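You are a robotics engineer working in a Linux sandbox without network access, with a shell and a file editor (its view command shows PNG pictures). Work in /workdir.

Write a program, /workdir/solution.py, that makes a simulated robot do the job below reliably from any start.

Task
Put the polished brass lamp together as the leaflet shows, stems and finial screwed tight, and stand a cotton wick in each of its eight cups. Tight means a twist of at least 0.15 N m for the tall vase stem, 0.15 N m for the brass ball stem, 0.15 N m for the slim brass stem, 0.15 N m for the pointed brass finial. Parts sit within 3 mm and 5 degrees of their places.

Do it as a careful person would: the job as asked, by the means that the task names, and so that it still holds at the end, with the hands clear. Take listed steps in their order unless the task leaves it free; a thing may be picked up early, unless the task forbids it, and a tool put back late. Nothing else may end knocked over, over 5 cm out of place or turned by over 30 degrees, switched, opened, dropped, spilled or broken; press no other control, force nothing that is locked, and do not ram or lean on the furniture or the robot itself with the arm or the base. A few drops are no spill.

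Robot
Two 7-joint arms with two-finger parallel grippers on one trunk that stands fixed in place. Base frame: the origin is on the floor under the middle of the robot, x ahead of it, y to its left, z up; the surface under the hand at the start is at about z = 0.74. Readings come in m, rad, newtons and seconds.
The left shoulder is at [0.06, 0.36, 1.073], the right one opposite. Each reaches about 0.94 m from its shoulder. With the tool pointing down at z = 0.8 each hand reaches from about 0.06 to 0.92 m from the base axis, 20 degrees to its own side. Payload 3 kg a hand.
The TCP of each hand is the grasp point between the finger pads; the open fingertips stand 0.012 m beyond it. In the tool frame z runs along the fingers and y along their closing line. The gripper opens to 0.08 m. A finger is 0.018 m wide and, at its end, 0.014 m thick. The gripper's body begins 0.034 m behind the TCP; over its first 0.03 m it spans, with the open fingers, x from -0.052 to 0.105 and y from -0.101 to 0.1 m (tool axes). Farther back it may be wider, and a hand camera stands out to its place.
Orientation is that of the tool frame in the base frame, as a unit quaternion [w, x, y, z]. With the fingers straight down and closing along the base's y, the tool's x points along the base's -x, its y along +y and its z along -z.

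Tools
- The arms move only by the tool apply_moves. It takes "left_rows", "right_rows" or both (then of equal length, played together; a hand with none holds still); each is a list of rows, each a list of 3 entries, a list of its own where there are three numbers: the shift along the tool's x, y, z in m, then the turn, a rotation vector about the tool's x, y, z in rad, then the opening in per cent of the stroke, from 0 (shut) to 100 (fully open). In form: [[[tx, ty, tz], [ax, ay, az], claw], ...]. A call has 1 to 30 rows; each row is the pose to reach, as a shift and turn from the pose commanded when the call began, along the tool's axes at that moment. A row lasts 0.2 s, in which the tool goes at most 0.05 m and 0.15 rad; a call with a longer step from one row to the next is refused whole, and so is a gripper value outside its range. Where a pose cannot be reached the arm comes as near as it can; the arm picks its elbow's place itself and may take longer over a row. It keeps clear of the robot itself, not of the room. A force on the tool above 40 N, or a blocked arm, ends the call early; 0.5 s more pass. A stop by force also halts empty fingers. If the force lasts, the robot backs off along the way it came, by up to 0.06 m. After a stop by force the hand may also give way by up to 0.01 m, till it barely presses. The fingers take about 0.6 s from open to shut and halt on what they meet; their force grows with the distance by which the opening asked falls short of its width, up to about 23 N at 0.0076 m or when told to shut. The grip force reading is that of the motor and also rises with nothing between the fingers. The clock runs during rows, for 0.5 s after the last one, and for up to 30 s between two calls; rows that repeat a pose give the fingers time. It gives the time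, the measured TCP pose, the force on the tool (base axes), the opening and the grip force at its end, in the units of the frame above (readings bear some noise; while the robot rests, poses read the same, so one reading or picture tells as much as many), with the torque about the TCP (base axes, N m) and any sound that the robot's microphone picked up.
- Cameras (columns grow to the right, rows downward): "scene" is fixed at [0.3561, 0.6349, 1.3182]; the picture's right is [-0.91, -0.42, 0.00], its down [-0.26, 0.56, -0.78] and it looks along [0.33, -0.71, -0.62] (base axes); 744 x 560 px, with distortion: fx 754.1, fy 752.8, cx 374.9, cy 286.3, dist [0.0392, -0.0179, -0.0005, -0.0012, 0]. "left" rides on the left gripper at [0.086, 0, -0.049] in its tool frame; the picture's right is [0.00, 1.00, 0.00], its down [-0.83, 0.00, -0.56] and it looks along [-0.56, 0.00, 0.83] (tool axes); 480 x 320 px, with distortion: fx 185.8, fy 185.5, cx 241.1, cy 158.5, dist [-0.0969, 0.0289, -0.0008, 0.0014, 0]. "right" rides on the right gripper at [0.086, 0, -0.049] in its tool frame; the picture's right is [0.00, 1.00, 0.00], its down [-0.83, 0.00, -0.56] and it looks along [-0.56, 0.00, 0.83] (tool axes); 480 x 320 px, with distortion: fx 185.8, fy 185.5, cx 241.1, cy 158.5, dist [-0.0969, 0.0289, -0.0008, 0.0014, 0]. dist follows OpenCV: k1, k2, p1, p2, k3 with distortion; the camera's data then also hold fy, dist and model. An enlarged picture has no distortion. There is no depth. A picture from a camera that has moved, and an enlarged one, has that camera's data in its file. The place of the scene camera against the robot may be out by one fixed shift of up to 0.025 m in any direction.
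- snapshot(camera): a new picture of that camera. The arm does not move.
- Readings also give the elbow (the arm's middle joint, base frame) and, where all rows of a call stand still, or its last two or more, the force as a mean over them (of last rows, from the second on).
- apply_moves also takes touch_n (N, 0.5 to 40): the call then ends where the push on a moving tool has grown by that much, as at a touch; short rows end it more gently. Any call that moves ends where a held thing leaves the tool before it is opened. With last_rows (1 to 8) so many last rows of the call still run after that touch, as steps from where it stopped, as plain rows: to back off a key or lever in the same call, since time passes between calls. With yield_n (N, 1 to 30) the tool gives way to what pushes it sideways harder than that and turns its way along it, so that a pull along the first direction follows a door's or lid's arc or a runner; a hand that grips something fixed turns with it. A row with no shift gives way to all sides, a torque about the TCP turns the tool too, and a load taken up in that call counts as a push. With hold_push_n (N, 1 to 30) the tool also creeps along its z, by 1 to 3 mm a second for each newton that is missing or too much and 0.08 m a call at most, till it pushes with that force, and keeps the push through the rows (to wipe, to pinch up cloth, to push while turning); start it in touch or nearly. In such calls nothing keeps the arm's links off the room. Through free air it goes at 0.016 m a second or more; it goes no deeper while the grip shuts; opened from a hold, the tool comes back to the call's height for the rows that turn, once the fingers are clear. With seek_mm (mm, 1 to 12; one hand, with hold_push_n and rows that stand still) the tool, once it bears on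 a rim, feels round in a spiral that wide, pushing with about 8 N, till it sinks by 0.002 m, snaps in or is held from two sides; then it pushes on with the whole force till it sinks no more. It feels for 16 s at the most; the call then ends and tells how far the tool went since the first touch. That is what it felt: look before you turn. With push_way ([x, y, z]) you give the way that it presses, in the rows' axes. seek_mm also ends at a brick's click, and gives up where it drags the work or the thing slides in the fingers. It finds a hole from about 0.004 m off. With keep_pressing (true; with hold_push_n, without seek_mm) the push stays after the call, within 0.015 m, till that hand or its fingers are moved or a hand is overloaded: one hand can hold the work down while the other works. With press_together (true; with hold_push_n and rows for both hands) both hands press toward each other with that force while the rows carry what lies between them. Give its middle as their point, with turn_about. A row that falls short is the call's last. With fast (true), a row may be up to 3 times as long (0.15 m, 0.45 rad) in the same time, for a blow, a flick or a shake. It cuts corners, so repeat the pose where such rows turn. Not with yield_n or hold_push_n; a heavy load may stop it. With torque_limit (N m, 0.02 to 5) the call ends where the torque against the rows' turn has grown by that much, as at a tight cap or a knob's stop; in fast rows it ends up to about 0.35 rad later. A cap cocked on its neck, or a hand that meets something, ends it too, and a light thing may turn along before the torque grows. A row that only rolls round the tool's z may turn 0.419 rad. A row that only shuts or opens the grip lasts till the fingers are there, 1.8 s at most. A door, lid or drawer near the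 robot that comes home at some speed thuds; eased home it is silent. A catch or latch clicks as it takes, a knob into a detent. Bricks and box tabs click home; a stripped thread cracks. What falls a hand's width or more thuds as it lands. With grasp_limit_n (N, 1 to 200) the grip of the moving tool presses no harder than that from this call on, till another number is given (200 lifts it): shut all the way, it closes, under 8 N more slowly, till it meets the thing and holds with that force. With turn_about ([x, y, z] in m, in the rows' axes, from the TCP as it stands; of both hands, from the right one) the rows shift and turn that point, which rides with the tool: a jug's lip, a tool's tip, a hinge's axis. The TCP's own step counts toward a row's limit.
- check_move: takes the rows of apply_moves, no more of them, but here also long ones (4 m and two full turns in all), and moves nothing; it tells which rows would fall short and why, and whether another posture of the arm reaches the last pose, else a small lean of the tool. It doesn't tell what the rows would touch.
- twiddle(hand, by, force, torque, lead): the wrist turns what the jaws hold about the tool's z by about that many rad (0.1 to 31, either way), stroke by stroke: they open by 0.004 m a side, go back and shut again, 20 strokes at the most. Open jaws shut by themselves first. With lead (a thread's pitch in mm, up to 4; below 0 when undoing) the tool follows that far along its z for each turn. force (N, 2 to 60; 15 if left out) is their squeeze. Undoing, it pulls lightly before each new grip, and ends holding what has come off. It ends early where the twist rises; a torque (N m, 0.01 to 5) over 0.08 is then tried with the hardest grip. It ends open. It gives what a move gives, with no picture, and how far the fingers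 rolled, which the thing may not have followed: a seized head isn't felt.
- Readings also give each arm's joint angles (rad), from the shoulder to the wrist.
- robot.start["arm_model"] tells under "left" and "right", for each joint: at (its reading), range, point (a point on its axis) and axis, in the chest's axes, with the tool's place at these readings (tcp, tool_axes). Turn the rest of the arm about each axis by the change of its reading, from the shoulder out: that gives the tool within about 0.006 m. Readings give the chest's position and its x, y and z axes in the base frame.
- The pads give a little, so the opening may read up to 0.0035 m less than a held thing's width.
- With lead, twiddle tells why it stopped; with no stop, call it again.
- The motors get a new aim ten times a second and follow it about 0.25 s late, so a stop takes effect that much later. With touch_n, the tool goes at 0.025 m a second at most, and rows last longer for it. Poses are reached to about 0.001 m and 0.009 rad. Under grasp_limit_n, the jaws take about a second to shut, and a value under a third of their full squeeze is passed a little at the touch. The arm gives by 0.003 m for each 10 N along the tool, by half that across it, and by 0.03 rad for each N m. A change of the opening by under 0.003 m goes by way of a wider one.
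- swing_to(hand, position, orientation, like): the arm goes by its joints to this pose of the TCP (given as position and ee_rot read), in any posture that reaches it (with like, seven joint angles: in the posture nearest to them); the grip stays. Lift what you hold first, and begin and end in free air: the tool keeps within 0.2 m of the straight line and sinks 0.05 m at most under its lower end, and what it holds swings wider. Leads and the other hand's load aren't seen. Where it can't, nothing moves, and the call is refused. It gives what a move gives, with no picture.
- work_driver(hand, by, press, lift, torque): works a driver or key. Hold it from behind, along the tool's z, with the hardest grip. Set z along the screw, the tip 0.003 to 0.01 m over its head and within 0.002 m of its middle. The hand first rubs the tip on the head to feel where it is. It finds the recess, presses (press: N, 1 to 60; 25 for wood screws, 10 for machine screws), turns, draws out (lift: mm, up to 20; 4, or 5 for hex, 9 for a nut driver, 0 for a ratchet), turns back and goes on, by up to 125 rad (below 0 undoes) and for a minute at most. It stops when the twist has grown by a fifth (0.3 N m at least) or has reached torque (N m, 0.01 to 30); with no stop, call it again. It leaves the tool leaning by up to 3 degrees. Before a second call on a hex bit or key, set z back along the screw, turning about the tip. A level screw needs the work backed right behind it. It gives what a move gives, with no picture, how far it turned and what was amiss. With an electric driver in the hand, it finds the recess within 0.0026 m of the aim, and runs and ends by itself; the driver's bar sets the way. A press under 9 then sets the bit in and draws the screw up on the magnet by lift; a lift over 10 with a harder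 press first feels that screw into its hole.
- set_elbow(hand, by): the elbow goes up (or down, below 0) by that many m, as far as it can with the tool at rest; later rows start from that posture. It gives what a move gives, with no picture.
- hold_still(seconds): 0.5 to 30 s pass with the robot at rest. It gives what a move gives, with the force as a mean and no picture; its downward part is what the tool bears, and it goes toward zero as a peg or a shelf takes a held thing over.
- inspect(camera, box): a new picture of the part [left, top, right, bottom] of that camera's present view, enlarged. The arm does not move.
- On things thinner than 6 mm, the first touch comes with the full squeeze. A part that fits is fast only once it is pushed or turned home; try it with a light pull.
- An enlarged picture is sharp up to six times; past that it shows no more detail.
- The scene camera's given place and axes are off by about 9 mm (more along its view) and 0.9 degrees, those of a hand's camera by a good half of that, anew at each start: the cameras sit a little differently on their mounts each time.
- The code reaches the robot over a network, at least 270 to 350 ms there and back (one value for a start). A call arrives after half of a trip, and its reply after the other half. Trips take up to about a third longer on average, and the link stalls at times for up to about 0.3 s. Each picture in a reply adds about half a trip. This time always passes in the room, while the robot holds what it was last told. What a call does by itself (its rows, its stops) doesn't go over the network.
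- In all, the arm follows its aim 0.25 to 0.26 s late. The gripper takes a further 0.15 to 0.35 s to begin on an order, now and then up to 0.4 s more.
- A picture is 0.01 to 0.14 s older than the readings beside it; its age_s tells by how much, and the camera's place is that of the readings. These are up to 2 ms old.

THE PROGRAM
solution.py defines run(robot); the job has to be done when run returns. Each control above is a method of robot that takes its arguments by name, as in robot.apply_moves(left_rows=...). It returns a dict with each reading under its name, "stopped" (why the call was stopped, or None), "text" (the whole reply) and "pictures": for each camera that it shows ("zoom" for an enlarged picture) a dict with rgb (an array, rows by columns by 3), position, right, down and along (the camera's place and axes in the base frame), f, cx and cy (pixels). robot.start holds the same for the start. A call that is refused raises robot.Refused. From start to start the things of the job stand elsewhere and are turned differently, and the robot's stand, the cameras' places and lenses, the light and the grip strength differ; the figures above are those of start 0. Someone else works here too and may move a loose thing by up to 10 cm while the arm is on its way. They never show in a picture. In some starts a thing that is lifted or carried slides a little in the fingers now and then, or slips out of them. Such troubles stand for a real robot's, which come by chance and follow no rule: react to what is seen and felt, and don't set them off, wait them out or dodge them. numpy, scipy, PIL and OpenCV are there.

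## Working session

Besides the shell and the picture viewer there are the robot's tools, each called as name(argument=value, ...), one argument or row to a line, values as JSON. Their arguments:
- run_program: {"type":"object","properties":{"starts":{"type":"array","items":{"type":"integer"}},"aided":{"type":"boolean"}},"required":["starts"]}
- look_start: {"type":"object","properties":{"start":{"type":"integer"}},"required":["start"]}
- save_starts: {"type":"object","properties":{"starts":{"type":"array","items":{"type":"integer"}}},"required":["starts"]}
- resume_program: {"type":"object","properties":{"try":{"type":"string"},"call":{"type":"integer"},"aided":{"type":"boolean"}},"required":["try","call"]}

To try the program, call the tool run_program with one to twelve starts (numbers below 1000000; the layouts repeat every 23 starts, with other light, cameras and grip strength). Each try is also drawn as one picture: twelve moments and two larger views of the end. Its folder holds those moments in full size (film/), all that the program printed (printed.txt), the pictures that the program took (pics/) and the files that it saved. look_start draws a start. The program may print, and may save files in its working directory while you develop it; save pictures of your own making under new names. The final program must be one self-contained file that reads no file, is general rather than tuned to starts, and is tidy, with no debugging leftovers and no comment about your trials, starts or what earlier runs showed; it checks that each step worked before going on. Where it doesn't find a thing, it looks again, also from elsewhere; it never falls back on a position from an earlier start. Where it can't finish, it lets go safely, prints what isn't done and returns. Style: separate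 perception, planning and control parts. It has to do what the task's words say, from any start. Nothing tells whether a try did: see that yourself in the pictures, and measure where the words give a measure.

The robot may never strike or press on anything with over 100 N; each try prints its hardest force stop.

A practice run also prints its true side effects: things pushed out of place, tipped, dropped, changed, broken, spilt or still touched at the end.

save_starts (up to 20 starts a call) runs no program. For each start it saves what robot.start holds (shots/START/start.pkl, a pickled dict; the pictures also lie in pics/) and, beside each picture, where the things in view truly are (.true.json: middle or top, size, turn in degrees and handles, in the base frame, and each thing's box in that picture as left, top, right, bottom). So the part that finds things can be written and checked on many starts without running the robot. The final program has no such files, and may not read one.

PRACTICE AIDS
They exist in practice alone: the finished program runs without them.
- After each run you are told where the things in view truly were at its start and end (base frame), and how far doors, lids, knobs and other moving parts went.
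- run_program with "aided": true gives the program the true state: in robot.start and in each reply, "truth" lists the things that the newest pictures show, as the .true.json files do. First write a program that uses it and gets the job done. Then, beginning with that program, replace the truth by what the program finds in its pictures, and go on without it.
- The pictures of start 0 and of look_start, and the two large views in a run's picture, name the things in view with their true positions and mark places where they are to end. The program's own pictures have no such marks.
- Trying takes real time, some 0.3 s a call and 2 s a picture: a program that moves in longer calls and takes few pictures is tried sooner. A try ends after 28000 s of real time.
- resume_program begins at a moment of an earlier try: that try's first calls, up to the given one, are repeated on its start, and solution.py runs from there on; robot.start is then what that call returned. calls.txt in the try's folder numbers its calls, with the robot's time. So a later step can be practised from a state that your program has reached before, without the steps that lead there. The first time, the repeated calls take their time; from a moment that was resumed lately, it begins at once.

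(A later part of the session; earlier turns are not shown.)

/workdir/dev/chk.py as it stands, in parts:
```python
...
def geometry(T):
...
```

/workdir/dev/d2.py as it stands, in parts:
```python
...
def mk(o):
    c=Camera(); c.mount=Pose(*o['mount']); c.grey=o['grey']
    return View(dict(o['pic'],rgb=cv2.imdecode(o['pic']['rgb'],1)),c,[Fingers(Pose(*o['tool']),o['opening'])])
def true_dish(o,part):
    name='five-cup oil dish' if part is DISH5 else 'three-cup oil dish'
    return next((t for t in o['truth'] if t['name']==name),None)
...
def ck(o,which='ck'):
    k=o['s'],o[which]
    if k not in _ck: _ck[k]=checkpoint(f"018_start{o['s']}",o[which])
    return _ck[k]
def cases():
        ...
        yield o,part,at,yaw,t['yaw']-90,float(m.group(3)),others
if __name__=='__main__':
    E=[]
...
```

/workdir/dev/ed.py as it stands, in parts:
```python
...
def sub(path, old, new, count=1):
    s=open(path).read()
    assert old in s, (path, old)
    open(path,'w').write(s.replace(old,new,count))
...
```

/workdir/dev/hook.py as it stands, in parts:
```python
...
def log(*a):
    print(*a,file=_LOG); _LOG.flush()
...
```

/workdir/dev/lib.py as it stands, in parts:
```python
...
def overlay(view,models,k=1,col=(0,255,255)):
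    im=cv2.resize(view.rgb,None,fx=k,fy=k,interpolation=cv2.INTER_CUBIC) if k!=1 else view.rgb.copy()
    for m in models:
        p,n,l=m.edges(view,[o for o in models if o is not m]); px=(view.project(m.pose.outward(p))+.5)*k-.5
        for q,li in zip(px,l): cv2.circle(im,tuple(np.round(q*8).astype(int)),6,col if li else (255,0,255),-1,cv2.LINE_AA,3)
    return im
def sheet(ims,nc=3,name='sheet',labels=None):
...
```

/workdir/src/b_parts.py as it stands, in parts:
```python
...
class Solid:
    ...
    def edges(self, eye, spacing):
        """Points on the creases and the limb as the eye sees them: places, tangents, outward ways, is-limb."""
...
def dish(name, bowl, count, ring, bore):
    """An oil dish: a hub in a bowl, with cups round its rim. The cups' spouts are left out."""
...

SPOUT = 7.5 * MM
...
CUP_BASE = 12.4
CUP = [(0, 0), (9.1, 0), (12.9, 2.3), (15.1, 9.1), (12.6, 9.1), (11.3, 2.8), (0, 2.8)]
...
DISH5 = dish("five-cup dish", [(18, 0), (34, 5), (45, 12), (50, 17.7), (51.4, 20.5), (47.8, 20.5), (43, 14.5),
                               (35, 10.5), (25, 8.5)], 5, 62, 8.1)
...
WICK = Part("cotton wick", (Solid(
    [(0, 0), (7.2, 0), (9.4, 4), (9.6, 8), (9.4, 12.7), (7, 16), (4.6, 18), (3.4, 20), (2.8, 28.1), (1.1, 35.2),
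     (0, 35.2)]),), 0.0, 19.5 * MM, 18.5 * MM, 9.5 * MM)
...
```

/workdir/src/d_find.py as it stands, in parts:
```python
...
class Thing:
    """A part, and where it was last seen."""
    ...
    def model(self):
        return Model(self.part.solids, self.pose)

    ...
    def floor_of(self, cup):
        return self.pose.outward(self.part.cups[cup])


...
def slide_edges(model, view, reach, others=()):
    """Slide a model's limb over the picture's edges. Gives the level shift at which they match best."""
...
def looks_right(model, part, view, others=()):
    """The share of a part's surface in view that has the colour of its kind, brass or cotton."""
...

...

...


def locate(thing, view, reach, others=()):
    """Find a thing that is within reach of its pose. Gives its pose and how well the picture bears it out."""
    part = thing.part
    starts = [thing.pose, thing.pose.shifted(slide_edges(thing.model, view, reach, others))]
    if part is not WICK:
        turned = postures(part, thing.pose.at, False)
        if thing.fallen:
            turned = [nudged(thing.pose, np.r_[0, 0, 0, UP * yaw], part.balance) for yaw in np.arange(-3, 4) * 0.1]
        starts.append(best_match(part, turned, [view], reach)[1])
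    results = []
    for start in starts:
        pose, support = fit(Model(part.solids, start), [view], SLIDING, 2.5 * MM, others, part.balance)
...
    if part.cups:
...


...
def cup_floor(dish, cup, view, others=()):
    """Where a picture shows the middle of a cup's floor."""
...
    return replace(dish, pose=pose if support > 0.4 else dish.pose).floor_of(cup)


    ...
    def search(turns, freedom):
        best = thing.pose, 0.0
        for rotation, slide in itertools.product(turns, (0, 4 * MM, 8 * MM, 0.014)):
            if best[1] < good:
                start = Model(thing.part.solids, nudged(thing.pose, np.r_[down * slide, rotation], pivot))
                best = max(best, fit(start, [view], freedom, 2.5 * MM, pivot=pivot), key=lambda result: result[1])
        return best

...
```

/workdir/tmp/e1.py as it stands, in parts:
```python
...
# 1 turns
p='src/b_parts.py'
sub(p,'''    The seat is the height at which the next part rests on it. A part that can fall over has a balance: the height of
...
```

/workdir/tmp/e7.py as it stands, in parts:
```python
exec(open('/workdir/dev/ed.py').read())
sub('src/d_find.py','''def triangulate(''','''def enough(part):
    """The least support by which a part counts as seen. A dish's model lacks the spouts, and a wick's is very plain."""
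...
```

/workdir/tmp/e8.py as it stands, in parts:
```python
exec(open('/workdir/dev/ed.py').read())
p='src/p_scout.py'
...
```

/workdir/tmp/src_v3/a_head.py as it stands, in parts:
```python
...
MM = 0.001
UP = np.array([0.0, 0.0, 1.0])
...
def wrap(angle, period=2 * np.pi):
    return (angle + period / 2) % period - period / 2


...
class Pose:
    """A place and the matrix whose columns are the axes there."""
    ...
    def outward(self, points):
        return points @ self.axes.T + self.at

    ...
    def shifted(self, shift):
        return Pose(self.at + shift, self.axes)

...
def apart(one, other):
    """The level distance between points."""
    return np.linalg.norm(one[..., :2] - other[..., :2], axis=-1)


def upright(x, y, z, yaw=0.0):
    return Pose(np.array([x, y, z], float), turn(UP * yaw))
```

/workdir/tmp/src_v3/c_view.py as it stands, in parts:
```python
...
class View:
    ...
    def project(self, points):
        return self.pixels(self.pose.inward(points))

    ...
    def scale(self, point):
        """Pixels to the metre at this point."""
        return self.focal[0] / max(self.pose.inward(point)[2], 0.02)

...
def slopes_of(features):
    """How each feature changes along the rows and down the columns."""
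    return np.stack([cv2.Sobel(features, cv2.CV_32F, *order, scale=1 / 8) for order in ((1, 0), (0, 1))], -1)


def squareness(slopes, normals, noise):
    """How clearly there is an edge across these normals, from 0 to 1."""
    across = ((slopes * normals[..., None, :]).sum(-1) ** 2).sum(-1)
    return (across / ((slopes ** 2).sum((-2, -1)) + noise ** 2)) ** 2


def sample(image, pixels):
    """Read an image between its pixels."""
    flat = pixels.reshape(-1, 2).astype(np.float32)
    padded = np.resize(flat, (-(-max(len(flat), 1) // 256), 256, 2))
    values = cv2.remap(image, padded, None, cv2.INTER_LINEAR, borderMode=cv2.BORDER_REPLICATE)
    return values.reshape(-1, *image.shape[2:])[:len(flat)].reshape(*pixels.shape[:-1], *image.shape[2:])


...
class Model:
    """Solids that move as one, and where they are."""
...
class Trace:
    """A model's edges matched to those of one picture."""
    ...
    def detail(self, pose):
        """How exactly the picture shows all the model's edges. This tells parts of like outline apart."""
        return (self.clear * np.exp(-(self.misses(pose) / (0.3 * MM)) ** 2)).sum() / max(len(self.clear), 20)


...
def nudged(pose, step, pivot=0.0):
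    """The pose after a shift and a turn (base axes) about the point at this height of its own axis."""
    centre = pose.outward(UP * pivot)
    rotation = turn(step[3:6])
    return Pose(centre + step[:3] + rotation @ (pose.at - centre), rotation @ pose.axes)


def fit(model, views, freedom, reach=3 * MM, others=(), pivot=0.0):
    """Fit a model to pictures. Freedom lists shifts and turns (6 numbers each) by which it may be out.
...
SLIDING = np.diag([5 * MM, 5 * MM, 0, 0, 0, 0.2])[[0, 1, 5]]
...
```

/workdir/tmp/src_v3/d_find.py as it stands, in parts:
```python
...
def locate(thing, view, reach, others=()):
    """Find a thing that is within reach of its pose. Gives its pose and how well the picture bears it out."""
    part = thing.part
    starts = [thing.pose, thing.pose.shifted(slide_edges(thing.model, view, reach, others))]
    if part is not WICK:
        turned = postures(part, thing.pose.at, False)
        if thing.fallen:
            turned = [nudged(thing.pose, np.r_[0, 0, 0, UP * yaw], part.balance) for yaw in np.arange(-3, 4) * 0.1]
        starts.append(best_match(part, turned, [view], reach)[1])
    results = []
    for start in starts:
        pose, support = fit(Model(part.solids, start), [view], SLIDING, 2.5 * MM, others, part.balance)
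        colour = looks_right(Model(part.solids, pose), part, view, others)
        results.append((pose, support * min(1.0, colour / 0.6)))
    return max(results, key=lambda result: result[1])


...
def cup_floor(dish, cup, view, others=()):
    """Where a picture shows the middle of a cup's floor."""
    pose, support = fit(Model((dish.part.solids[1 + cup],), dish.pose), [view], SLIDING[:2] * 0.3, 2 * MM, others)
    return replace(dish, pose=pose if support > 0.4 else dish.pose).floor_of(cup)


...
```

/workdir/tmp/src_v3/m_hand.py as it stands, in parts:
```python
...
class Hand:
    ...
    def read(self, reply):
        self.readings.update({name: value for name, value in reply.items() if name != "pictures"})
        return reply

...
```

View /workdir/tmp/sheet.png

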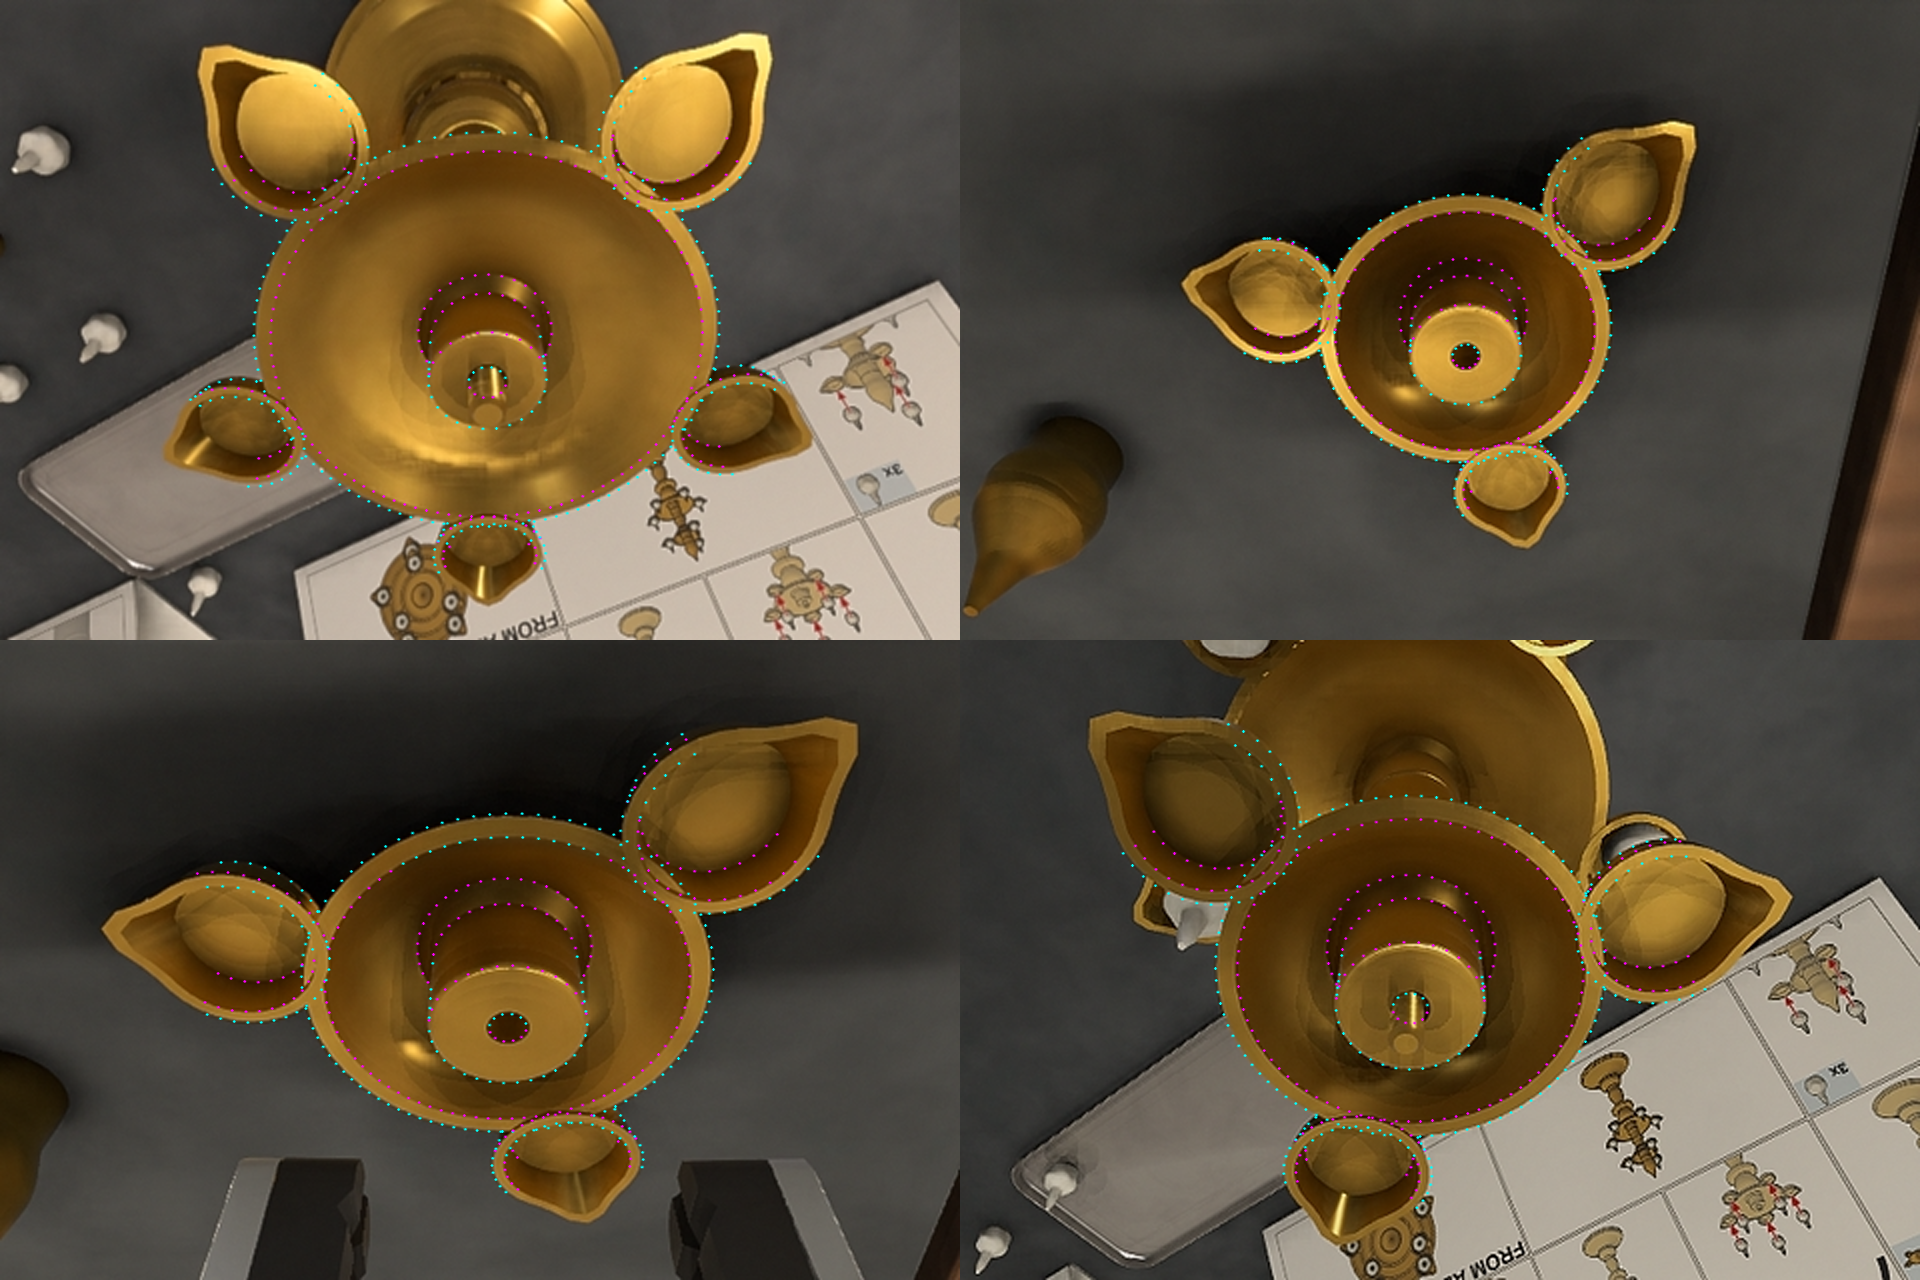

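```bash
cd /workdir && rm -rf tmp/src_v3 && cp -r src tmp/src_v3 && cat > dev/e20.py <<'E'
exec(open('/workdir/dev/ed.py').read())
sub('src/b_parts.py','SPOUT = 7.5 * MM\n','SPOUT = 7.5 * MM\nRIM = 2.5 * MM\n')
sub('src/d_find.py','''def locate(thing, view, reach, others=()):''','''def fit_rims(model, view, steps, freedom, others=()):
    """Fit a model from each of these steps off its pose, as a rim's inner edge is easily taken for its outer one."""
    def merit(result):
        pose, support = result
        return support + Trace(view, Model(model.solids, pose), MM, others).detail(pose)

    starts = [Model(model.solids, nudged(model.pose, step)) for step in steps]
    return max((fit(start, [view], freedom, 1.2 * MM, others) for start in starts), key=merit)


def locate(thing, view, reach, others=()):''')
sub('src/d_find.py','''        colour = looks_right(Model(part.solids, pose), part, view, others)
        results.append((pose, support * min(1.0, colour / 0.6)))
    return max(results, key=lambda result: result[1])
''','''        results.append((pose, support, min(1.0, looks_right(Model(part.solids, pose), part, view, others) / 0.6)))
    pose, support, colour = max(results, key=lambda result: result[1] * result[2])
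    if part.cups:
        turns = np.outer((-1, 0, 1), np.r_[0, 0, 0, UP * RIM / np.hypot(*part.cups[0][:2])])
        pose, support = fit_rims(Model(part.solids, pose), view, turns, SLIDING, others)
    return pose, support * colour
''')
sub('src/d_find.py','''    pose, support = fit(Model((dish.part.solids[1 + cup],), dish.pose), [view], SLIDING[:2] * 0.3, 2 * MM, others)
''','''    shifts = [np.array([x, y, 0, 0, 0, 0]) * 0.7 * RIM for x, y in itertools.product((0, -1, 1), repeat=2)]
    pose, support = fit_rims(Model((dish.part.solids[1 + cup],), dish.pose), view, shifts, SLIDING[:2] * 0.3, others)
''')
E
python dev/e20.py && cat > dev/d4.py <<'E'
exec(open('/workdir/dev/d2.py').read().split("if __name__")[0])
import time
rng=np.random.default_rng(0); E=[]; t0=time.time()
for k,(o,part,at,yaw,ty,sup,others) in enumerate(cases()):
    v=mk(o)
    th=Thing(part,upright(*(at+np.r_[rng.normal(0,.0015,2),0]),np.radians(yaw+rng.normal(0,2))))
    p,s=locate(th,v,.008,others)
    e=wrap(np.degrees(p.yaw)-ty,360/len(part.cups)); E.append((part is DISH5,at[2]>.8,e,s,sup))
    if abs(e)>1.3 or s<.5: print(o['s'],o['n'],part.name,at[2],'%.1f'%e,round(s,2),sup)
E=np.array(E); print(time.time()-t0)
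for a in (1,0):
    for b in (0,1):
        x=E[(E[:,0]==a)&(E[:,1]==b)]; print(a,b,len(x),x[:,2].mean().round(2),x[:,2].std().round(2),abs(x[:,2]).max().round(1),x[:,3].min().round(2),x[:,3].mean().round(2),x[:,4].mean().round(2))
E
python dev/d4.py
```

```text
7 425 five-cup dish 0.924 3.5 0.39 0.4733
18 426 five-cup dish 0.924 -7.3 0.58 0.6343
3 719 three-cup dish 1.014 -4.7 0.48 0.8032
243.56280946731567
1 0 16 0.03 0.33 0.5 0.83 0.88 0.8
1 1 85 -0.18 0.91 7.3 0.39 0.74 0.74
0 0 19 0.06 0.27 0.5 0.82 0.91 0.78
0 1 56 -0.17 0.67 4.7 0.48 0.8 0.8
```

```bash
cd /workdir && cat > dev/d5.py <<'E'
exec(open('/workdir/dev/d2.py').read().split("if __name__")[0])
import time
rng=np.random.default_rng(0); ims=[]
for k,(o,part,at,yaw,ty,sup,others) in enumerate(cases()):
    th=Thing(part,upright(*(at+np.r_[rng.normal(0,.0015,2),0]),np.radians(yaw+rng.normal(0,2))))
    if (o['s'],o['n']) in ((7,425),(18,426),(3,719)):
        v=mk(o); t0=time.time()
        p,s=locate(th,v,.008,others); print(time.time()-t0,(th.pose.at-at)*1e3,wrap(np.degrees(th.pose.yaw)-ty,360/len(part.cups)),(p.at-at)*1e3,s)
        ims.append(overlay(v,[Model(part.solids,p)],1))
        p,s=fit(Model(part.solids,upright(*at,np.radians(ty))),[v],SLIDING,1.2*MM,others); print(s)
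        ims.append(overlay(v,[Model(part.solids,p)],1))
        import cProfile,pstats
        if o['s']==3:
            pr=cProfile.Profile(); pr.enable(); locate(th,v,.008,others); pr.disable(); pstats.Stats(pr).sort_stats('cumtime').print_stats(12)
sheet(ims,2)
E
python dev/d5.py | cut -c1-150
```

```text
0.8180749416351318 [-1.9806 -0.9923  0.    ] 4.07009997622805 [-1.7705 -1.8673  0.    ] 0.3944785531643218
0.495550537109375
0.796724796295166 [-0.331  -0.7943  0.    ] -8.872090892034237 [ 0.0898 -0.005   0.    ] 0.5828302838475571
0.8063563256714474
0.9792139530181885 [2.89  2.819 0.   ] -3.4268788759286224 [3.6113 1.4227 0.    ] 0.48105475481818705
0.8032425658343589
         90932 function calls (90218 primitive calls) in 1.126 seconds

   Ordered by: cumulative time
   List reduced from 234 to 12 due to restriction <12>

   ncalls  tottime  percall  cumtime  percall filename:lineno(function)
        1    0.000    0.000    1.126    1.126 /workdir/src/d_find.py:221(locate)
        6    0.003    0.001    0.791    0.132 /workdir/src/c_view.py:225(fit)
       33    0.002    0.000    0.782    0.024 /workdir/src/c_view.py:182(__init__)
       34    0.016    0.000    0.739    0.022 /workdir/src/c_view.py:139(edges)
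 1383/669    0.001    0.000    0.438    0.001 {built-in method builtins.max}
        1    0.000    0.000    0.437    0.437 /workdir/src/d_find.py:211(fit_rims)
        4    0.000    0.000    0.367    0.092 /workdir/src/d_find.py:218(<genexpr>)
      108    0.004    0.000    0.327    0.003 /workdir/src/c_view.py:135(hides)
      136    0.177    0.001    0.315    0.002 /workdir/src/b_parts.py:48(edges)
      210    0.095    0.000    0.312    0.001 /workdir/src/b_parts.py:33(hides)
        1    0.000    0.000    0.196    0.196 /workdir/src/d_find.py:119(best_match)
       16    0.000    0.000    0.193    0.012 /workdir/src/d_find.py:123(<genexpr>)
```

View /workdir/tmp/sheet.png

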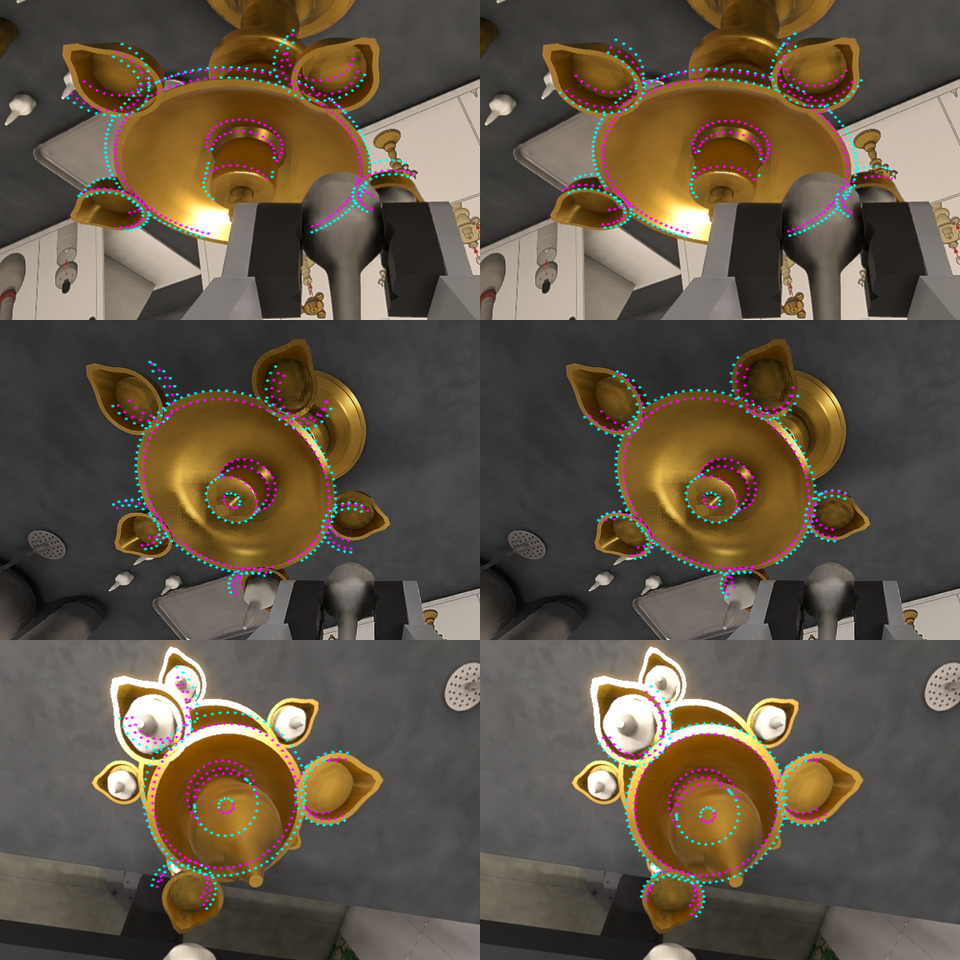

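```bash
cd /workdir && sed -i 's/turns = np.outer((-1, 0, 1), np.r_/turns = np.outer(range(-3, 4), np.r_/' src/d_find.py && cat > dev/d6.py <<'E'
exec(open('/workdir/dev/d2.py').read().split("if __name__")[0])
exec(open('/workdir/dev/chk.py').read().split("if __name__")[0].split("read())",1)[1])
import time
def cupcases(kind):
    for o in D:
        if o['kind']!=kind: continue
        g=geometry(o['truth'])
        if not g: continue
        v=mk(o); b=ck(o,'ck2').bench; b0=ck(o).bench
        best=None
        for dish in b.lamp.dishes:
            t=true_dish(o,dish.part)
            if t is None or t['centre'][2]<.9: continue
            d=Thing(dish.part,upright(*g[0],dish.pose.at[2],np.radians(t['yaw']-90)))
            for c in range(len(d.part.cups)):
                e=np.linalg.norm(v.project(d.floor_of(c)+UP*(.01 if kind=='wick' else 0))-v.size/2)
                if best is None or e<best[0]: best=e,d,c
        if best is None: continue
        _,d,c=best
        others=[x.model for x in b0.lamp.parts if x.part is not d.part and x.pose.at[2]>d.pose.at[2]]
        yield o,v,d,c,others
def slide_all(model,view,reach,others=()):
    points,normals,limb=model.edges(view,others)
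    if len(points)<10: return np.zeros(3)
    every=1+len(points)//120
    points,normals=model.pose.outward(points[::every]),normals[::every]
    steps=np.arange(-reach,reach+1e-6,.5*MM); sh=np.array([(x,y,0) for x in steps for y in steps])
    shrink=min(1.0,1/(0.4*MM*view.scale(points.mean(0))))
    features=cv2.resize(view.features,None,fx=shrink,fy=shrink,interpolation=cv2.INTER_AREA)
    sl=slopes_of(features).reshape(*features.shape[:2],4)
    px=(view.project(points+sh[:,None])+.5)*shrink-.5
    sc=squareness(sample(sl,px).reshape(*px.shape[:2],2,2),normals,0.01).sum(1)
    return sh[sc.argmax()]
def varB(dish,cup,view,others):
    m=Model((dish.part.solids[1+cup],),dish.pose)
    m=Model(m.solids,m.pose.shifted(slide_all(m,view,7*MM,others)))
    pose,s=fit(m,[view],SLIDING[:2]*.3,1.2*MM,others)
    return replace(dish,pose=pose if s>.4 else dish.pose).floor_of(cup)
def varC(dish,cup,view,others):
    m=Model((dish.part.solids[1+cup],),dish.pose)
    return cup_floor(replace(dish,pose=m.pose.shifted(slide_edges(m,view,6*MM,others))),cup,view,others)
if __name__=='__main__':
  rng=np.random.default_rng(1); E=[]
  for o,v,d,c,others in cupcases('floor'):
    row=[]
    a=rng.uniform(0,6.28); sh=np.array([np.cos(a),np.sin(a),0])
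    for f in (cup_floor,varB,varC):
        ref=f(d,c,v,others)
        row+=[apart(ref,d.floor_of(c))]+[apart(f(replace(d,pose=d.pose.shifted(sh*r)),c,v,others),ref) for r in (2.5*MM,5*MM)]
    E.append(row)
    if max(row[0],row[3],row[6])>2*MM or max(row[4:6])>MM: print(o['s'],o['n'],(np.array(row)*1e3).round(1))
  E=np.array(E)*1e3; print(len(E),E.mean(0).round(2),(E>1.5).sum(0))
E
time python dev/d6.py
```

```text
0 751 [2.2 0.  2.6 2.3 0.  0.  2.2 0.1 0.2]
7 449 [2.4 0.  2.5 2.4 0.  0.  2.4 0.  0. ]
7 469 [1.9 0.2 3.3 1.2 0.  2.6 1.2 2.6 2.6]
7 489 [2.3 3.1 4.5 2.3 0.  0.  2.3 0.  0.2]
7 609 [2.3 0.  0.3 2.3 0.  0.  2.3 0.  0. ]
12 646 [1.9 0.4 4.4 2.3 0.5 0.6 2.2 0.1 0.5]
12 667 [2.2 0.3 4.4 2.2 0.  0.1 2.1 0.  0.2]
12 687 [1.7 0.4 3.7 1.7 0.  0.1 3.  0.  0. ]
15 674 [2.3 0.  0.1 2.3 0.  0.  2.3 0.1 0. ]
18 543 [0.8 0.  2.3 0.7 0.  0.  3.  2.3 2.3]
18 693 [2.  1.  2.9 1.1 0.  0.  2.  1.6 1.7]
11 488 [1.  0.1 2.7 1.  2.2 2.2 3.9 0.1 3.3]
11 692 [0.4 1.  2.8 0.3 0.8 0.8 2.5 2.6 2.5]
3 474 [1.6 1.2 6.4 0.  1.6 1.6 1.3 0.  0.5]
3 496 [1.  2.2 8.  1.  0.  0.  3.8 3.1 3.3]
69 [1.31 0.47 3.44 1.29 0.09 0.14 1.46 0.31 0.4 ] [24  8 62 22  2  3 25  7  8]
real	4m43.801s
user	4m24.749s
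sys	0m14.226s
```

```bash
cd /workdir && cp tmp/src_v3/b_parts.py tmp/src_v3/d_find.py src/ && cat > dev/e21.py <<'E'
exec(open('/workdir/dev/ed.py').read())
sub('src/d_find.py','''def locate(thing, view, reach, others=()):''','''def fit_rims(model, view, reach, turns, others=()):
    """Fit a dish or a cup. A rim's two edges are easily taken for each other, so all shifts and turns are tried."""
    points, normals, _ = model.edges(view, others)
    if len(points) < 10:
        return model.pose, 0.0
    every = 1 + len(points) // 200
    steps = np.arange(-reach, reach, 0.6 * MM)
    shifts = np.array([(x, y, 0) for x in steps for y in steps])
    shrink = min(1.0, 1 / (0.45 * MM * view.scale(model.pose.outward(points.mean(0)))))
    slopes = slopes_of(cv2.resize(view.features, None, fx=shrink, fy=shrink, interpolation=cv2.INTER_AREA))
    options = []
    for angle in turns:
        pose = nudged(model.pose, np.r_[0, 0, 0, UP * angle])
        pixels = (view.project(pose.outward(points[::every]) + shifts[:, None]) + 0.5) * shrink - 0.5
        found = sample(slopes.reshape(*slopes.shape[:2], 4), pixels).reshape(len(shifts), -1, 2, 2)
        scores = squareness(found, normals[::every], 0.01).sum(1)
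        options.append((scores.max(), pose.shifted(shifts[scores.argmax()])))
    start = Model(model.solids, max(options, key=lambda option: option[0])[1])
    return fit(start, [view], SLIDING if len(turns) > 1 else SLIDING[:2] * 0.3, 1.2 * MM, others)


def locate(thing, view, reach, others=()):''')
sub('src/d_find.py','''        colour = looks_right(Model(part.solids, pose), part, view, others)
        results.append((pose, support * min(1.0, colour / 0.6)))
    return max(results, key=lambda result: result[1])
''','''        results.append((pose, support, min(1.0, looks_right(Model(part.solids, pose), part, view, others) / 0.6)))
    pose, support, colour = max(results, key=lambda result: result[1] * result[2])
    if part.cups:
        pose, support = fit_rims(Model(part.solids, pose), view, 4 * MM, np.arange(-12, 13) * 0.013, others)
    return pose, support * colour
''')
sub('src/d_find.py','''    pose, support = fit(Model((dish.part.solids[1 + cup],), dish.pose), [view], SLIDING[:2] * 0.3, 2 * MM, others)
''','''    pose, support = fit_rims(Model((dish.part.solids[1 + cup],), dish.pose), view, 6 * MM, [0.0], others)
''')
E
python dev/e21.py && cat > dev/d7.py <<'E'
exec(open('/workdir/dev/d6.py').read().split("if __name__=='__main__':\n  rng")[0])
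rng=np.random.default_rng(1); E=[]
for o,v,d,c,others in cupcases('floor'):
    a=rng.uniform(0,6.28); sh=np.array([np.cos(a),np.sin(a),0]); ref=cup_floor(d,c,v,others)
    row=[apart(ref,d.floor_of(c))]+[apart(cup_floor(replace(d,pose=d.pose.shifted(sh*r)),c,v,others),ref) for r in (2*MM,3.5*MM)]
    E.append(row)
    if row[0]>2.2*MM or max(row[1:])>MM: print(o['s'],o['n'],(np.array(row)*1e3).round(1))
E=np.array(E)*1e3; print(len(E),E.mean(0).round(2),(E>1.5).sum(0))
E
(OMP_NUM_THREADS=1 python dev/d4.py > tmp/d4.txt 2>&1 &) ; OMP_NUM_THREADS=1 python dev/d7.py; sleep 200; cat tmp/d4.txt
```

```text
0 751 [2.3 0.  0. ]
7 449 [2.4 0.  0. ]
7 489 [2.3 0.  0. ]
7 609 [2.3 0.  0. ]
15 674 [2.3 0.  0. ]
11 488 [3.1 0.  0. ]
11 692 [0.4 1.  1. ]
69 [1.33 0.06 0.09] [22  0  0]
```

```bash
cd /workdir && sleep 60; cat tmp/d4.txt; cat > dev/d8.py <<'E'
exec(open('/workdir/dev/d6.py').read().split("if __name__=='__main__':\n  rng")[0])
E=[]; ims=[]; labs=[]
for o,v,d,c,others in cupcases('wick'):
    fl=d.floor_of(c)
    w=[t for t in o['truth'] if 'wick' in t['name'] and np.linalg.norm(np.array(t['centre'])-fl-UP*.0176)<.008]
    if not w: continue
    tw=np.r_[w[0]['centre'][:2],fl[2]]
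    wick=Thing(WICK,Pose(fl)); p,s=locate(wick,v,6*MM,[d.model][:0]+others)
    f=cup_floor(d,c,v,others+[Model(WICK.solids,p)])
    est=(p.at-f)[:2]*1e3; tr=(tw-fl)[:2]*1e3; old=float(o['line'].split()[2])*1e3
    E.append((np.linalg.norm(est-tr),np.linalg.norm(est),np.linalg.norm(tr),old))
    if E[-1][0]>1.8:
        print(o['s'],o['n'],est.round(1),tr.round(1),round(old,1),round(s,2))
        ims.append(overlay(v,[Model((d.part.solids[1+c],),d.pose.shifted(f-fl)),Model(WICK.solids,p)])); labs.append(f"{o['s']} {o['n']}")
E=np.array(E); print(len(E),E.mean(0).round(2),np.abs(E[:,1]-E[:,2]).mean(),np.abs(E[:,3]-E[:,2]).mean())
if ims: sheet(ims[:12],4,labels=labs)
E
python dev/d8.py
```

```text
269.0754096508026
1 0 16 0.03 0.33 0.5 0.82 0.88 0.8
1 1 85 -0.15 0.27 0.7 0.53 0.75 0.74
0 0 19 0.06 0.27 0.5 0.82 0.91 0.78
0 1 56 -0.08 0.29 0.6 0.68 0.81 0.8
12 381 [-2.4 -1.8] [-0.2  0.1] 0.3 1.0
12 651 [-2.4 -0.9] [ 0.  -0.4] 0.7 1.0
15 382 [-1.2 -1.7] [1.5 0.1] 1.0 1.0
15 636 [-1.6  0.5] [-0.  -0.6] 0.9 0.97
1 480 [-1. -0.] [-1.7  1.7] 1.0 0.99
1 720 [-0.3 -0.6] [-1.1  1.2] 0.7 1.0
11 429 [-3.5 -0.3] [-2.1  2.5] 1.0 1.0
11 709 [-2.9 -0.2] [-2.2  2. ] 2.3 1.0
182 [0.84 1.06 1.29 1.28] 0.5207916841465494 0.7175269481505068
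```

View /workdir/tmp/sheet.png

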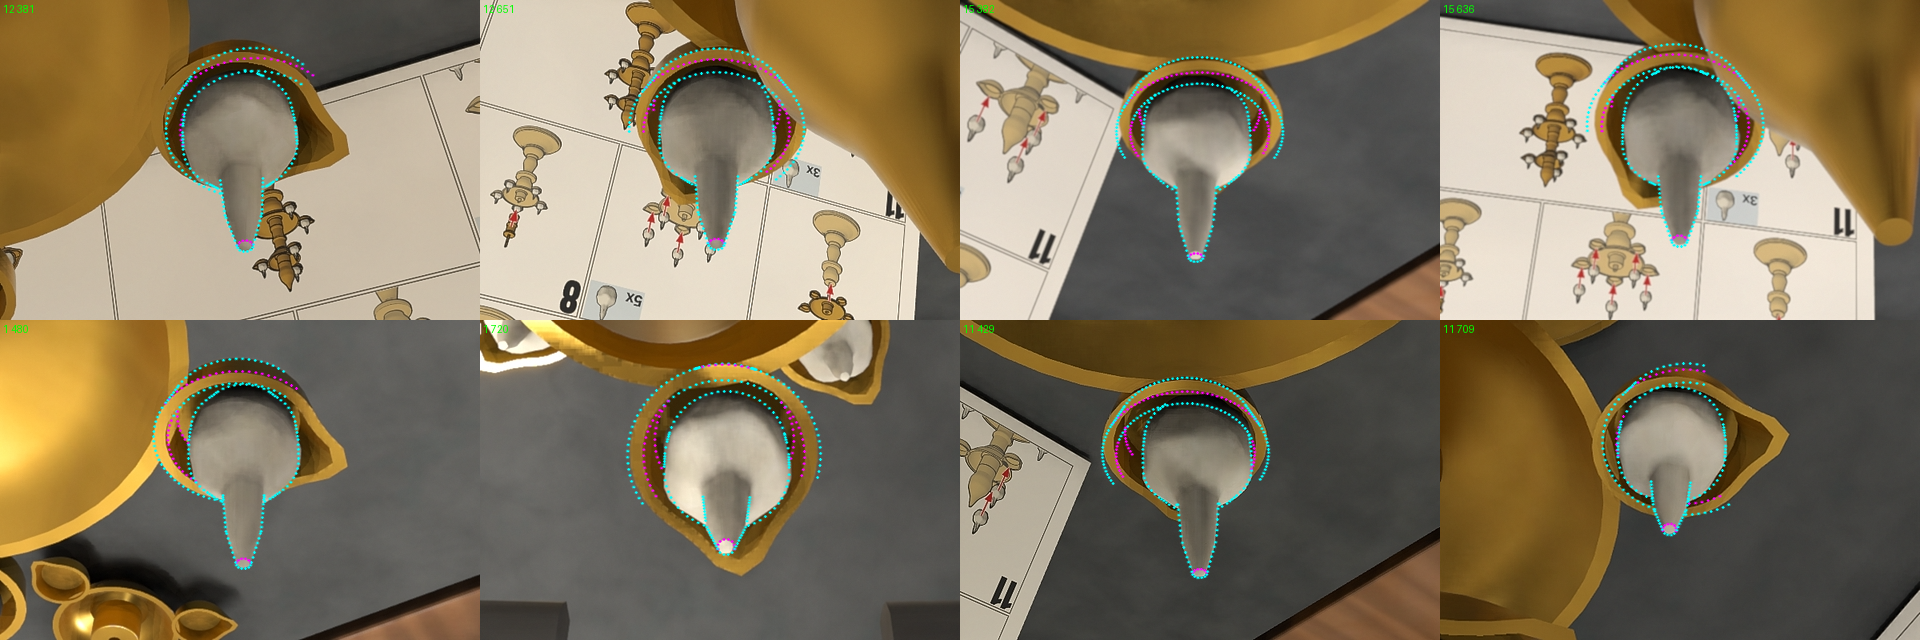

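```bash
cd /workdir && cat > dev/d9.py <<'E'
exec(open('/workdir/dev/d6.py').read().split("if __name__=='__main__':\n  rng")[0])
E=[]
def var(d,c,v,others,reach,whole):
    m=Model(d.part.solids if whole else (d.part.solids[1+c],),d.pose)
    pose,s=fit_rims(m,v,reach,[0.0],others)
    if whole==2: pose,s=fit(Model((d.part.solids[1+c],),pose),[v],SLIDING[:2]*.3,1.0*MM,others)
    return replace(d,pose=pose if s>.4 else d.pose).floor_of(c)
for o,v,d,c,others in cupcases('wick'):
    fl=d.floor_of(c)
    w=[t for t in o['truth'] if 'wick' in t['name'] and np.linalg.norm(np.array(t['centre'])-fl-UP*.0176)<.008]
    if not w: continue
    tw=np.r_[w[0]['centre'][:2],fl[2]]
    wick=Thing(WICK,Pose(fl)); p,s=locate(wick,v,6*MM,others)
    row=[]
    for reach,whole in ((6,0),(1.8,0),(4.2,1),(4.2,2)):
        f=var(d,c,v,others+[Model(WICK.solids,p)],reach*MM,whole)
        row.append(np.linalg.norm((p.at-f)[:2]-(tw-fl)[:2])*1e3)
    E.append(row)
    if max(row)>1.9: print(o['s'],o['n'],np.round(row,1))
E=np.array(E); print(len(E),E.mean(0).round(2),(E>1.9).sum(0))
E
time python dev/d9.py
```

```text
12 381 [3.  0.4 0.5 0.3]
12 651 [2.5 2.5 0.5 0.4]
15 382 [3.3 0.6 0.3 0.5]
15 636 [2.  2.  0.7 0.8]
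1 720 [1.9 1.9 1.5 1.9]
11 429 [3.1 3.1 1.  1.2]
11 709 [2.3 2.3 0.9 0.9]
182 [0.84 0.81 0.7  0.75] [7 5 0 1]
real	4m56.810s
user	4m31.474s
sys	0m24.773s
```

```bash
cd /workdir && grep -n "def hiding" -A8 src/j_plan.py && cat > dev/e22.py <<'E'
exec(open('/workdir/dev/ed.py').read())
sub('src/d_find.py','''    pose, support = fit_rims(Model((dish.part.solids[1 + cup],), dish.pose), view, 6 * MM, [0.0], others)
''','''    pose, support = fit_rims(dish.model, view, [0.0], others)
''')
sub('src/d_find.py','''def fit_rims(model, view, reach, turns, others=()):
    """Fit a dish or a cup. A rim's two edges are easily taken for each other, so all shifts and turns are tried."""''','''def fit_rims(model, view, turns, others=()):
    """Fit a dish. A rim's two edges are easily taken for each other, so all small shifts are tried in these turns."""''')
sub('src/d_find.py','steps = np.arange(-reach, reach, 0.6 * MM)','steps = np.arange(-7, 8) * 0.6 * MM')
sub('src/d_find.py','fit_rims(Model(part.solids, pose), view, 4 * MM, np.arange','fit_rims(Model(part.solids, pose), view, np.arange')
E
python dev/e22.py; python dev/d7.py; grep -h "^> gripped" runs/018_start*/log.txt | python -c "
import sys,re,numpy as np
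E=[]
for l in sys.stdin:
    m=re.match(r'> gripped (\S+?)\[(.*?)\] P\[(.*?)\]\[.*\] (\S+)',l)
    a,b=np.array(m.group(2).split(),float),np.array(m.group(3).split(),float); E.append((m.group(1),np.linalg.norm(a-b),float(m.group(4))))
for n in sorted(set(e[0] for e in E)):
    x=np.array([e[1:] for e in E if e[0]==n]); print(n,len(x),np.sort(x[:,0])[-6:].round(1),np.sort(x[:,1])[:4].round(2))
"
```

```text
270:    def hiding(self, thing):
271-        """What may hide a thing from a hand's camera."""
272-        return [other.model for other in self.things
273-                if other is not thing and apart(other.middle, thing.middle) < other.part.radius + 0.07
274-                and other.ends[:, 2].max() > thing.pose.at[2] + 3 * MM] + list(self.clutter.boards)
275-
276-    def spot_of(self, thing):
277-        """The spot where a thing is. A dish is taken with the camera between two cups, what lies with level fingers."""
278-        under = [dish for dish in self.things
7 449 [2.4 0.  0. ]
7 469 [1.6 0.  2.2]
7 489 [2.4 0.  0. ]
12 397 [3.4 3.4 4.2]
69 [1.25 0.11 0.14] [24  1  2]
ball_stem 9 [0.6 0.7 0.7 1.1 1.3 1.8] [0.75 0.79 0.81 0.85]
bell_collar 12 [0.9 1.  1.  1.  1.3 1.4] [0.95 0.99 0.99 0.99]
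cotton_wick 93 [2.  2.  2.1 2.2 2.5 7.1] [0.65 0.76 0.77 0.79]
finial 14 [0.8 0.9 0.9 1.  1.1 1.4] [0.61 0.63 0.72 0.75]
five-cup_dish 8 [0.3 0.4 0.5 0.9 1.3 1.9] [0.61 0.67 0.68 0.74]
flat_ring 9 [0.6 0.7 1.  1.2 1.4 1.6] [0.78 0.81 0.82 0.97]
lamp_foot 8 [0.4 0.5 0.7 0.7 0.9 1.5] [0.66 0.69 0.69 0.71]
slim_stem 13 [0.6 0.8 0.9 0.9 1.1 1.2] [0.49 0.53 0.68 0.68]
tall_vase_stem 8 [0.2 0.2 0.3 0.3 0.4 0.5] [0.58 0.61 0.64 0.64]
three-cup_dish 9 [0.6 0.6 0.7 1.  1.1 1.1] [0.47 0.64 0.65 0.67]
```

```bash
cd /workdir && cat > dev/d10.py <<'E'
exec(open('/workdir/dev/d6.py').read().split("if __name__=='__main__':\n  rng")[0])
D=[o for o in D if (o['s'],o['n']) in ((12,397),(7,469),(7,449))]
ims=[]
for o,v,d,c,others in cupcases('floor'):
    p,s=fit_rims(d.model,v,[0.],others); print(o['line'],s,(p.at-d.pose.at)*1e3)
    ims+=[overlay(v,[d.model]),overlay(v,[Model(d.part.solids,p)])]
sheet(ims,2)
E
python dev/d10.py
```

```text
> floor [-0.62 -0.43  0.  ] 0.585711669921875 [-2.3967 -0.3541  0.    ]
> floor [-0.01 -0.46  0.  ] 0.5007304701694223 [ 0.8682 -1.2916  0.    ]
> floor [ 0.2  -0.21  0.  ] 0.5377258235572749 [-1.3703  3.134   0.    ]
```

View /workdir/tmp/sheet.png

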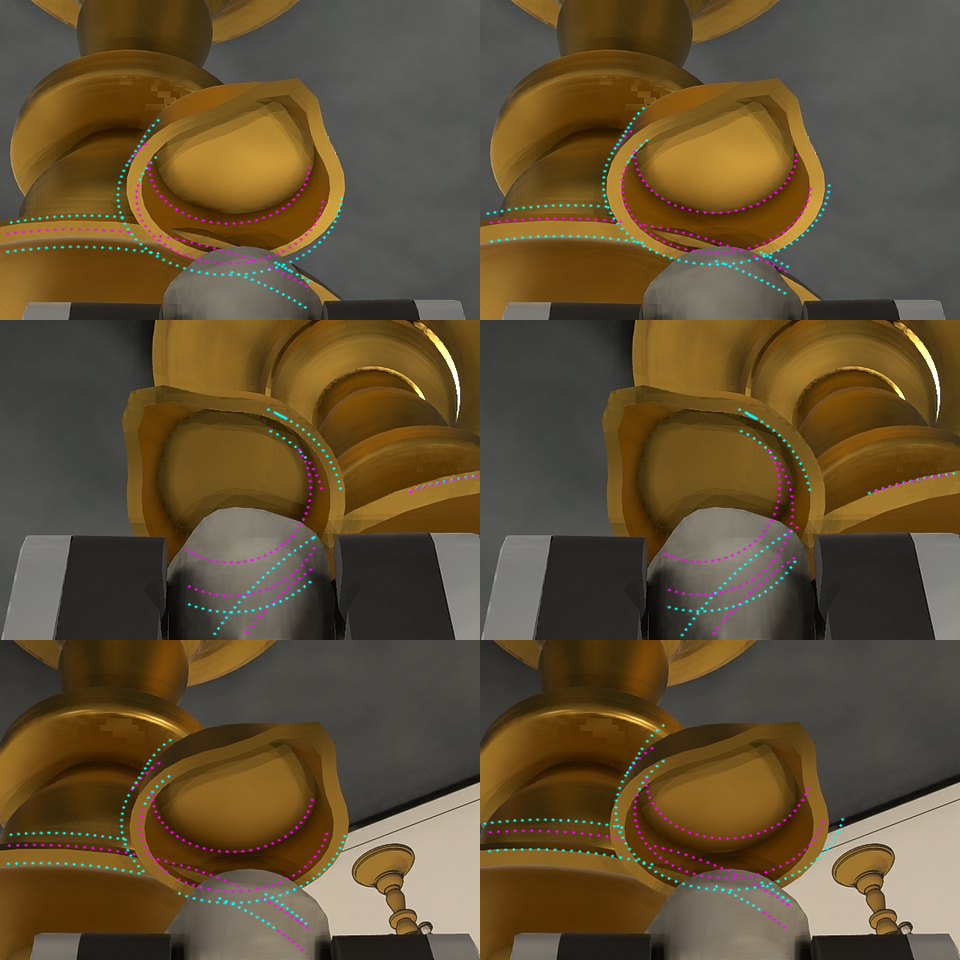

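```bash
cd /workdir && cat > dev/d11.py <<'E'
exec(open('/workdir/dev/d6.py').read().split("if __name__=='__main__':\n  rng")[0])
sights={(o['s'],o['n']):(o,part,at,yaw,ty,others) for o,part,at,yaw,ty,sup,others in cases()}
E=[]
for o,v,d,c,others in cupcases('floor'):
    L=open(f"/workdir/runs/018_start{o['s']}/log.txt").read().split('\n'); i=next(k for k,l in enumerate(L) if l.startswith(f"#{o['n']} "))
    seg=L[i:i+16]
    cup=next((l for l in seg if l.startswith('> cup')),None); sg=next((l for l in seg if l.startswith('> sight cotton')),None)
    if not cup or not sg: continue
    placed=np.array(re.search(r'\[(.*?)\]',sg).group(1).split(),float)/1e3+np.array(re.search(r'\[(.*?)\]',cup).group(1).split(),float)/1e3
    nxt=next(x for x in D if x['s']==o['s'] and x['n']>o['n'] and x['kind']=='wick')
    fl=d.floor_of(c); w=[t for t in nxt['truth'] if 'wick' in t['name'] and np.linalg.norm(np.array(t['centre'])-fl-UP*.0176)<.008]
    if not w: continue
    t2=true_dish(nxt,d.part); fl=replace(d,pose=upright(*d.pose.at,np.radians(t2['yaw']-90))).floor_of(c) if t2 else fl
    want=(placed-(np.r_[w[0]['centre'][:2],0]-fl))[:2]
    so,part,at,yaw,ty,oth=sights[max(k for k in sights if k[0]==o['s'] and k[1]<o['n'])]
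    hold=next(l for l in L[i::-1] if l.startswith('> hold cotton')); hp=np.array(re.search(r'P\[(.*?)\]',hold).group(1).split(),float)/1e3
    others=others+[Model(WICK.solids,Pose(hp))]
    p,_=locate(Thing(part,upright(*at,np.radians(yaw))),mk(so),8*MM,oth)
    dd=Thing(part,p); c=int(np.argmin([apart(dd.floor_of(k),fl) for k in range(len(part.cups))]))
    est=[dd.floor_of(c),cup_floor(dd,c,v,others)]
    for solids in (part.solids,(part.solids[1+c],)):
        q,s=fit(Model(solids,p),[v],SLIDING[:2]*.3,1.2*MM,others); est.append(Thing(part,q if s>.4 else p).floor_of(c))
    est.append(np.array(re.search(r'\[(.*?)\]',sg).group(1).split(),float)/1e3)
    E.append([np.linalg.norm(e[:2]-want)*1e3 for e in est])
    if max(E[-1])>2: print(o['s'],o['n'],np.round(E[-1],1))
E=np.array(E); print(len(E),'sight, dense, narrow whole, narrow cup, old',E.mean(0).round(2),(E>2).sum(0))
E
time python dev/d11.py
```

```text
7 407 [0.5 0.3 0.3 0.6 2.7]
7 428 [3.  2.9 2.9 3.1 3.5]
7 449 [2.5 2.2 2.2 2.3 2.2]
7 469 [0.9 2.2 1.2 0.4 0.5]
7 585 [1.  0.5 0.5 1.2 2.6]
18 408 [0.8 0.8 0.8 0.9 3.4]
18 429 [0.8 0.7 0.7 0.7 2.5]
18 449 [0.9 0.9 0.9 0.6 2.5]
1 406 [0.8 1.  1.  0.8 2.3]
1 471 [2.2 2.  2.  2.4 2.4]
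1 715 [1.8 2.3 1.9 2.5 2.5]
1 736 [2.5 2.2 2.2 2.2 2.3]
11 424 [0.7 0.9 0.9 0.8 3.3]
3 496 [1.8 2.  1.7 1.7 1.8]
68 sight, dense, narrow whole, narrow cup, old [0.98 0.88 0.87 0.95 1.16] [ 4  7  4  5 12]
real	3m30.880s
user	3m14.489s
sys	0m16.191s
```

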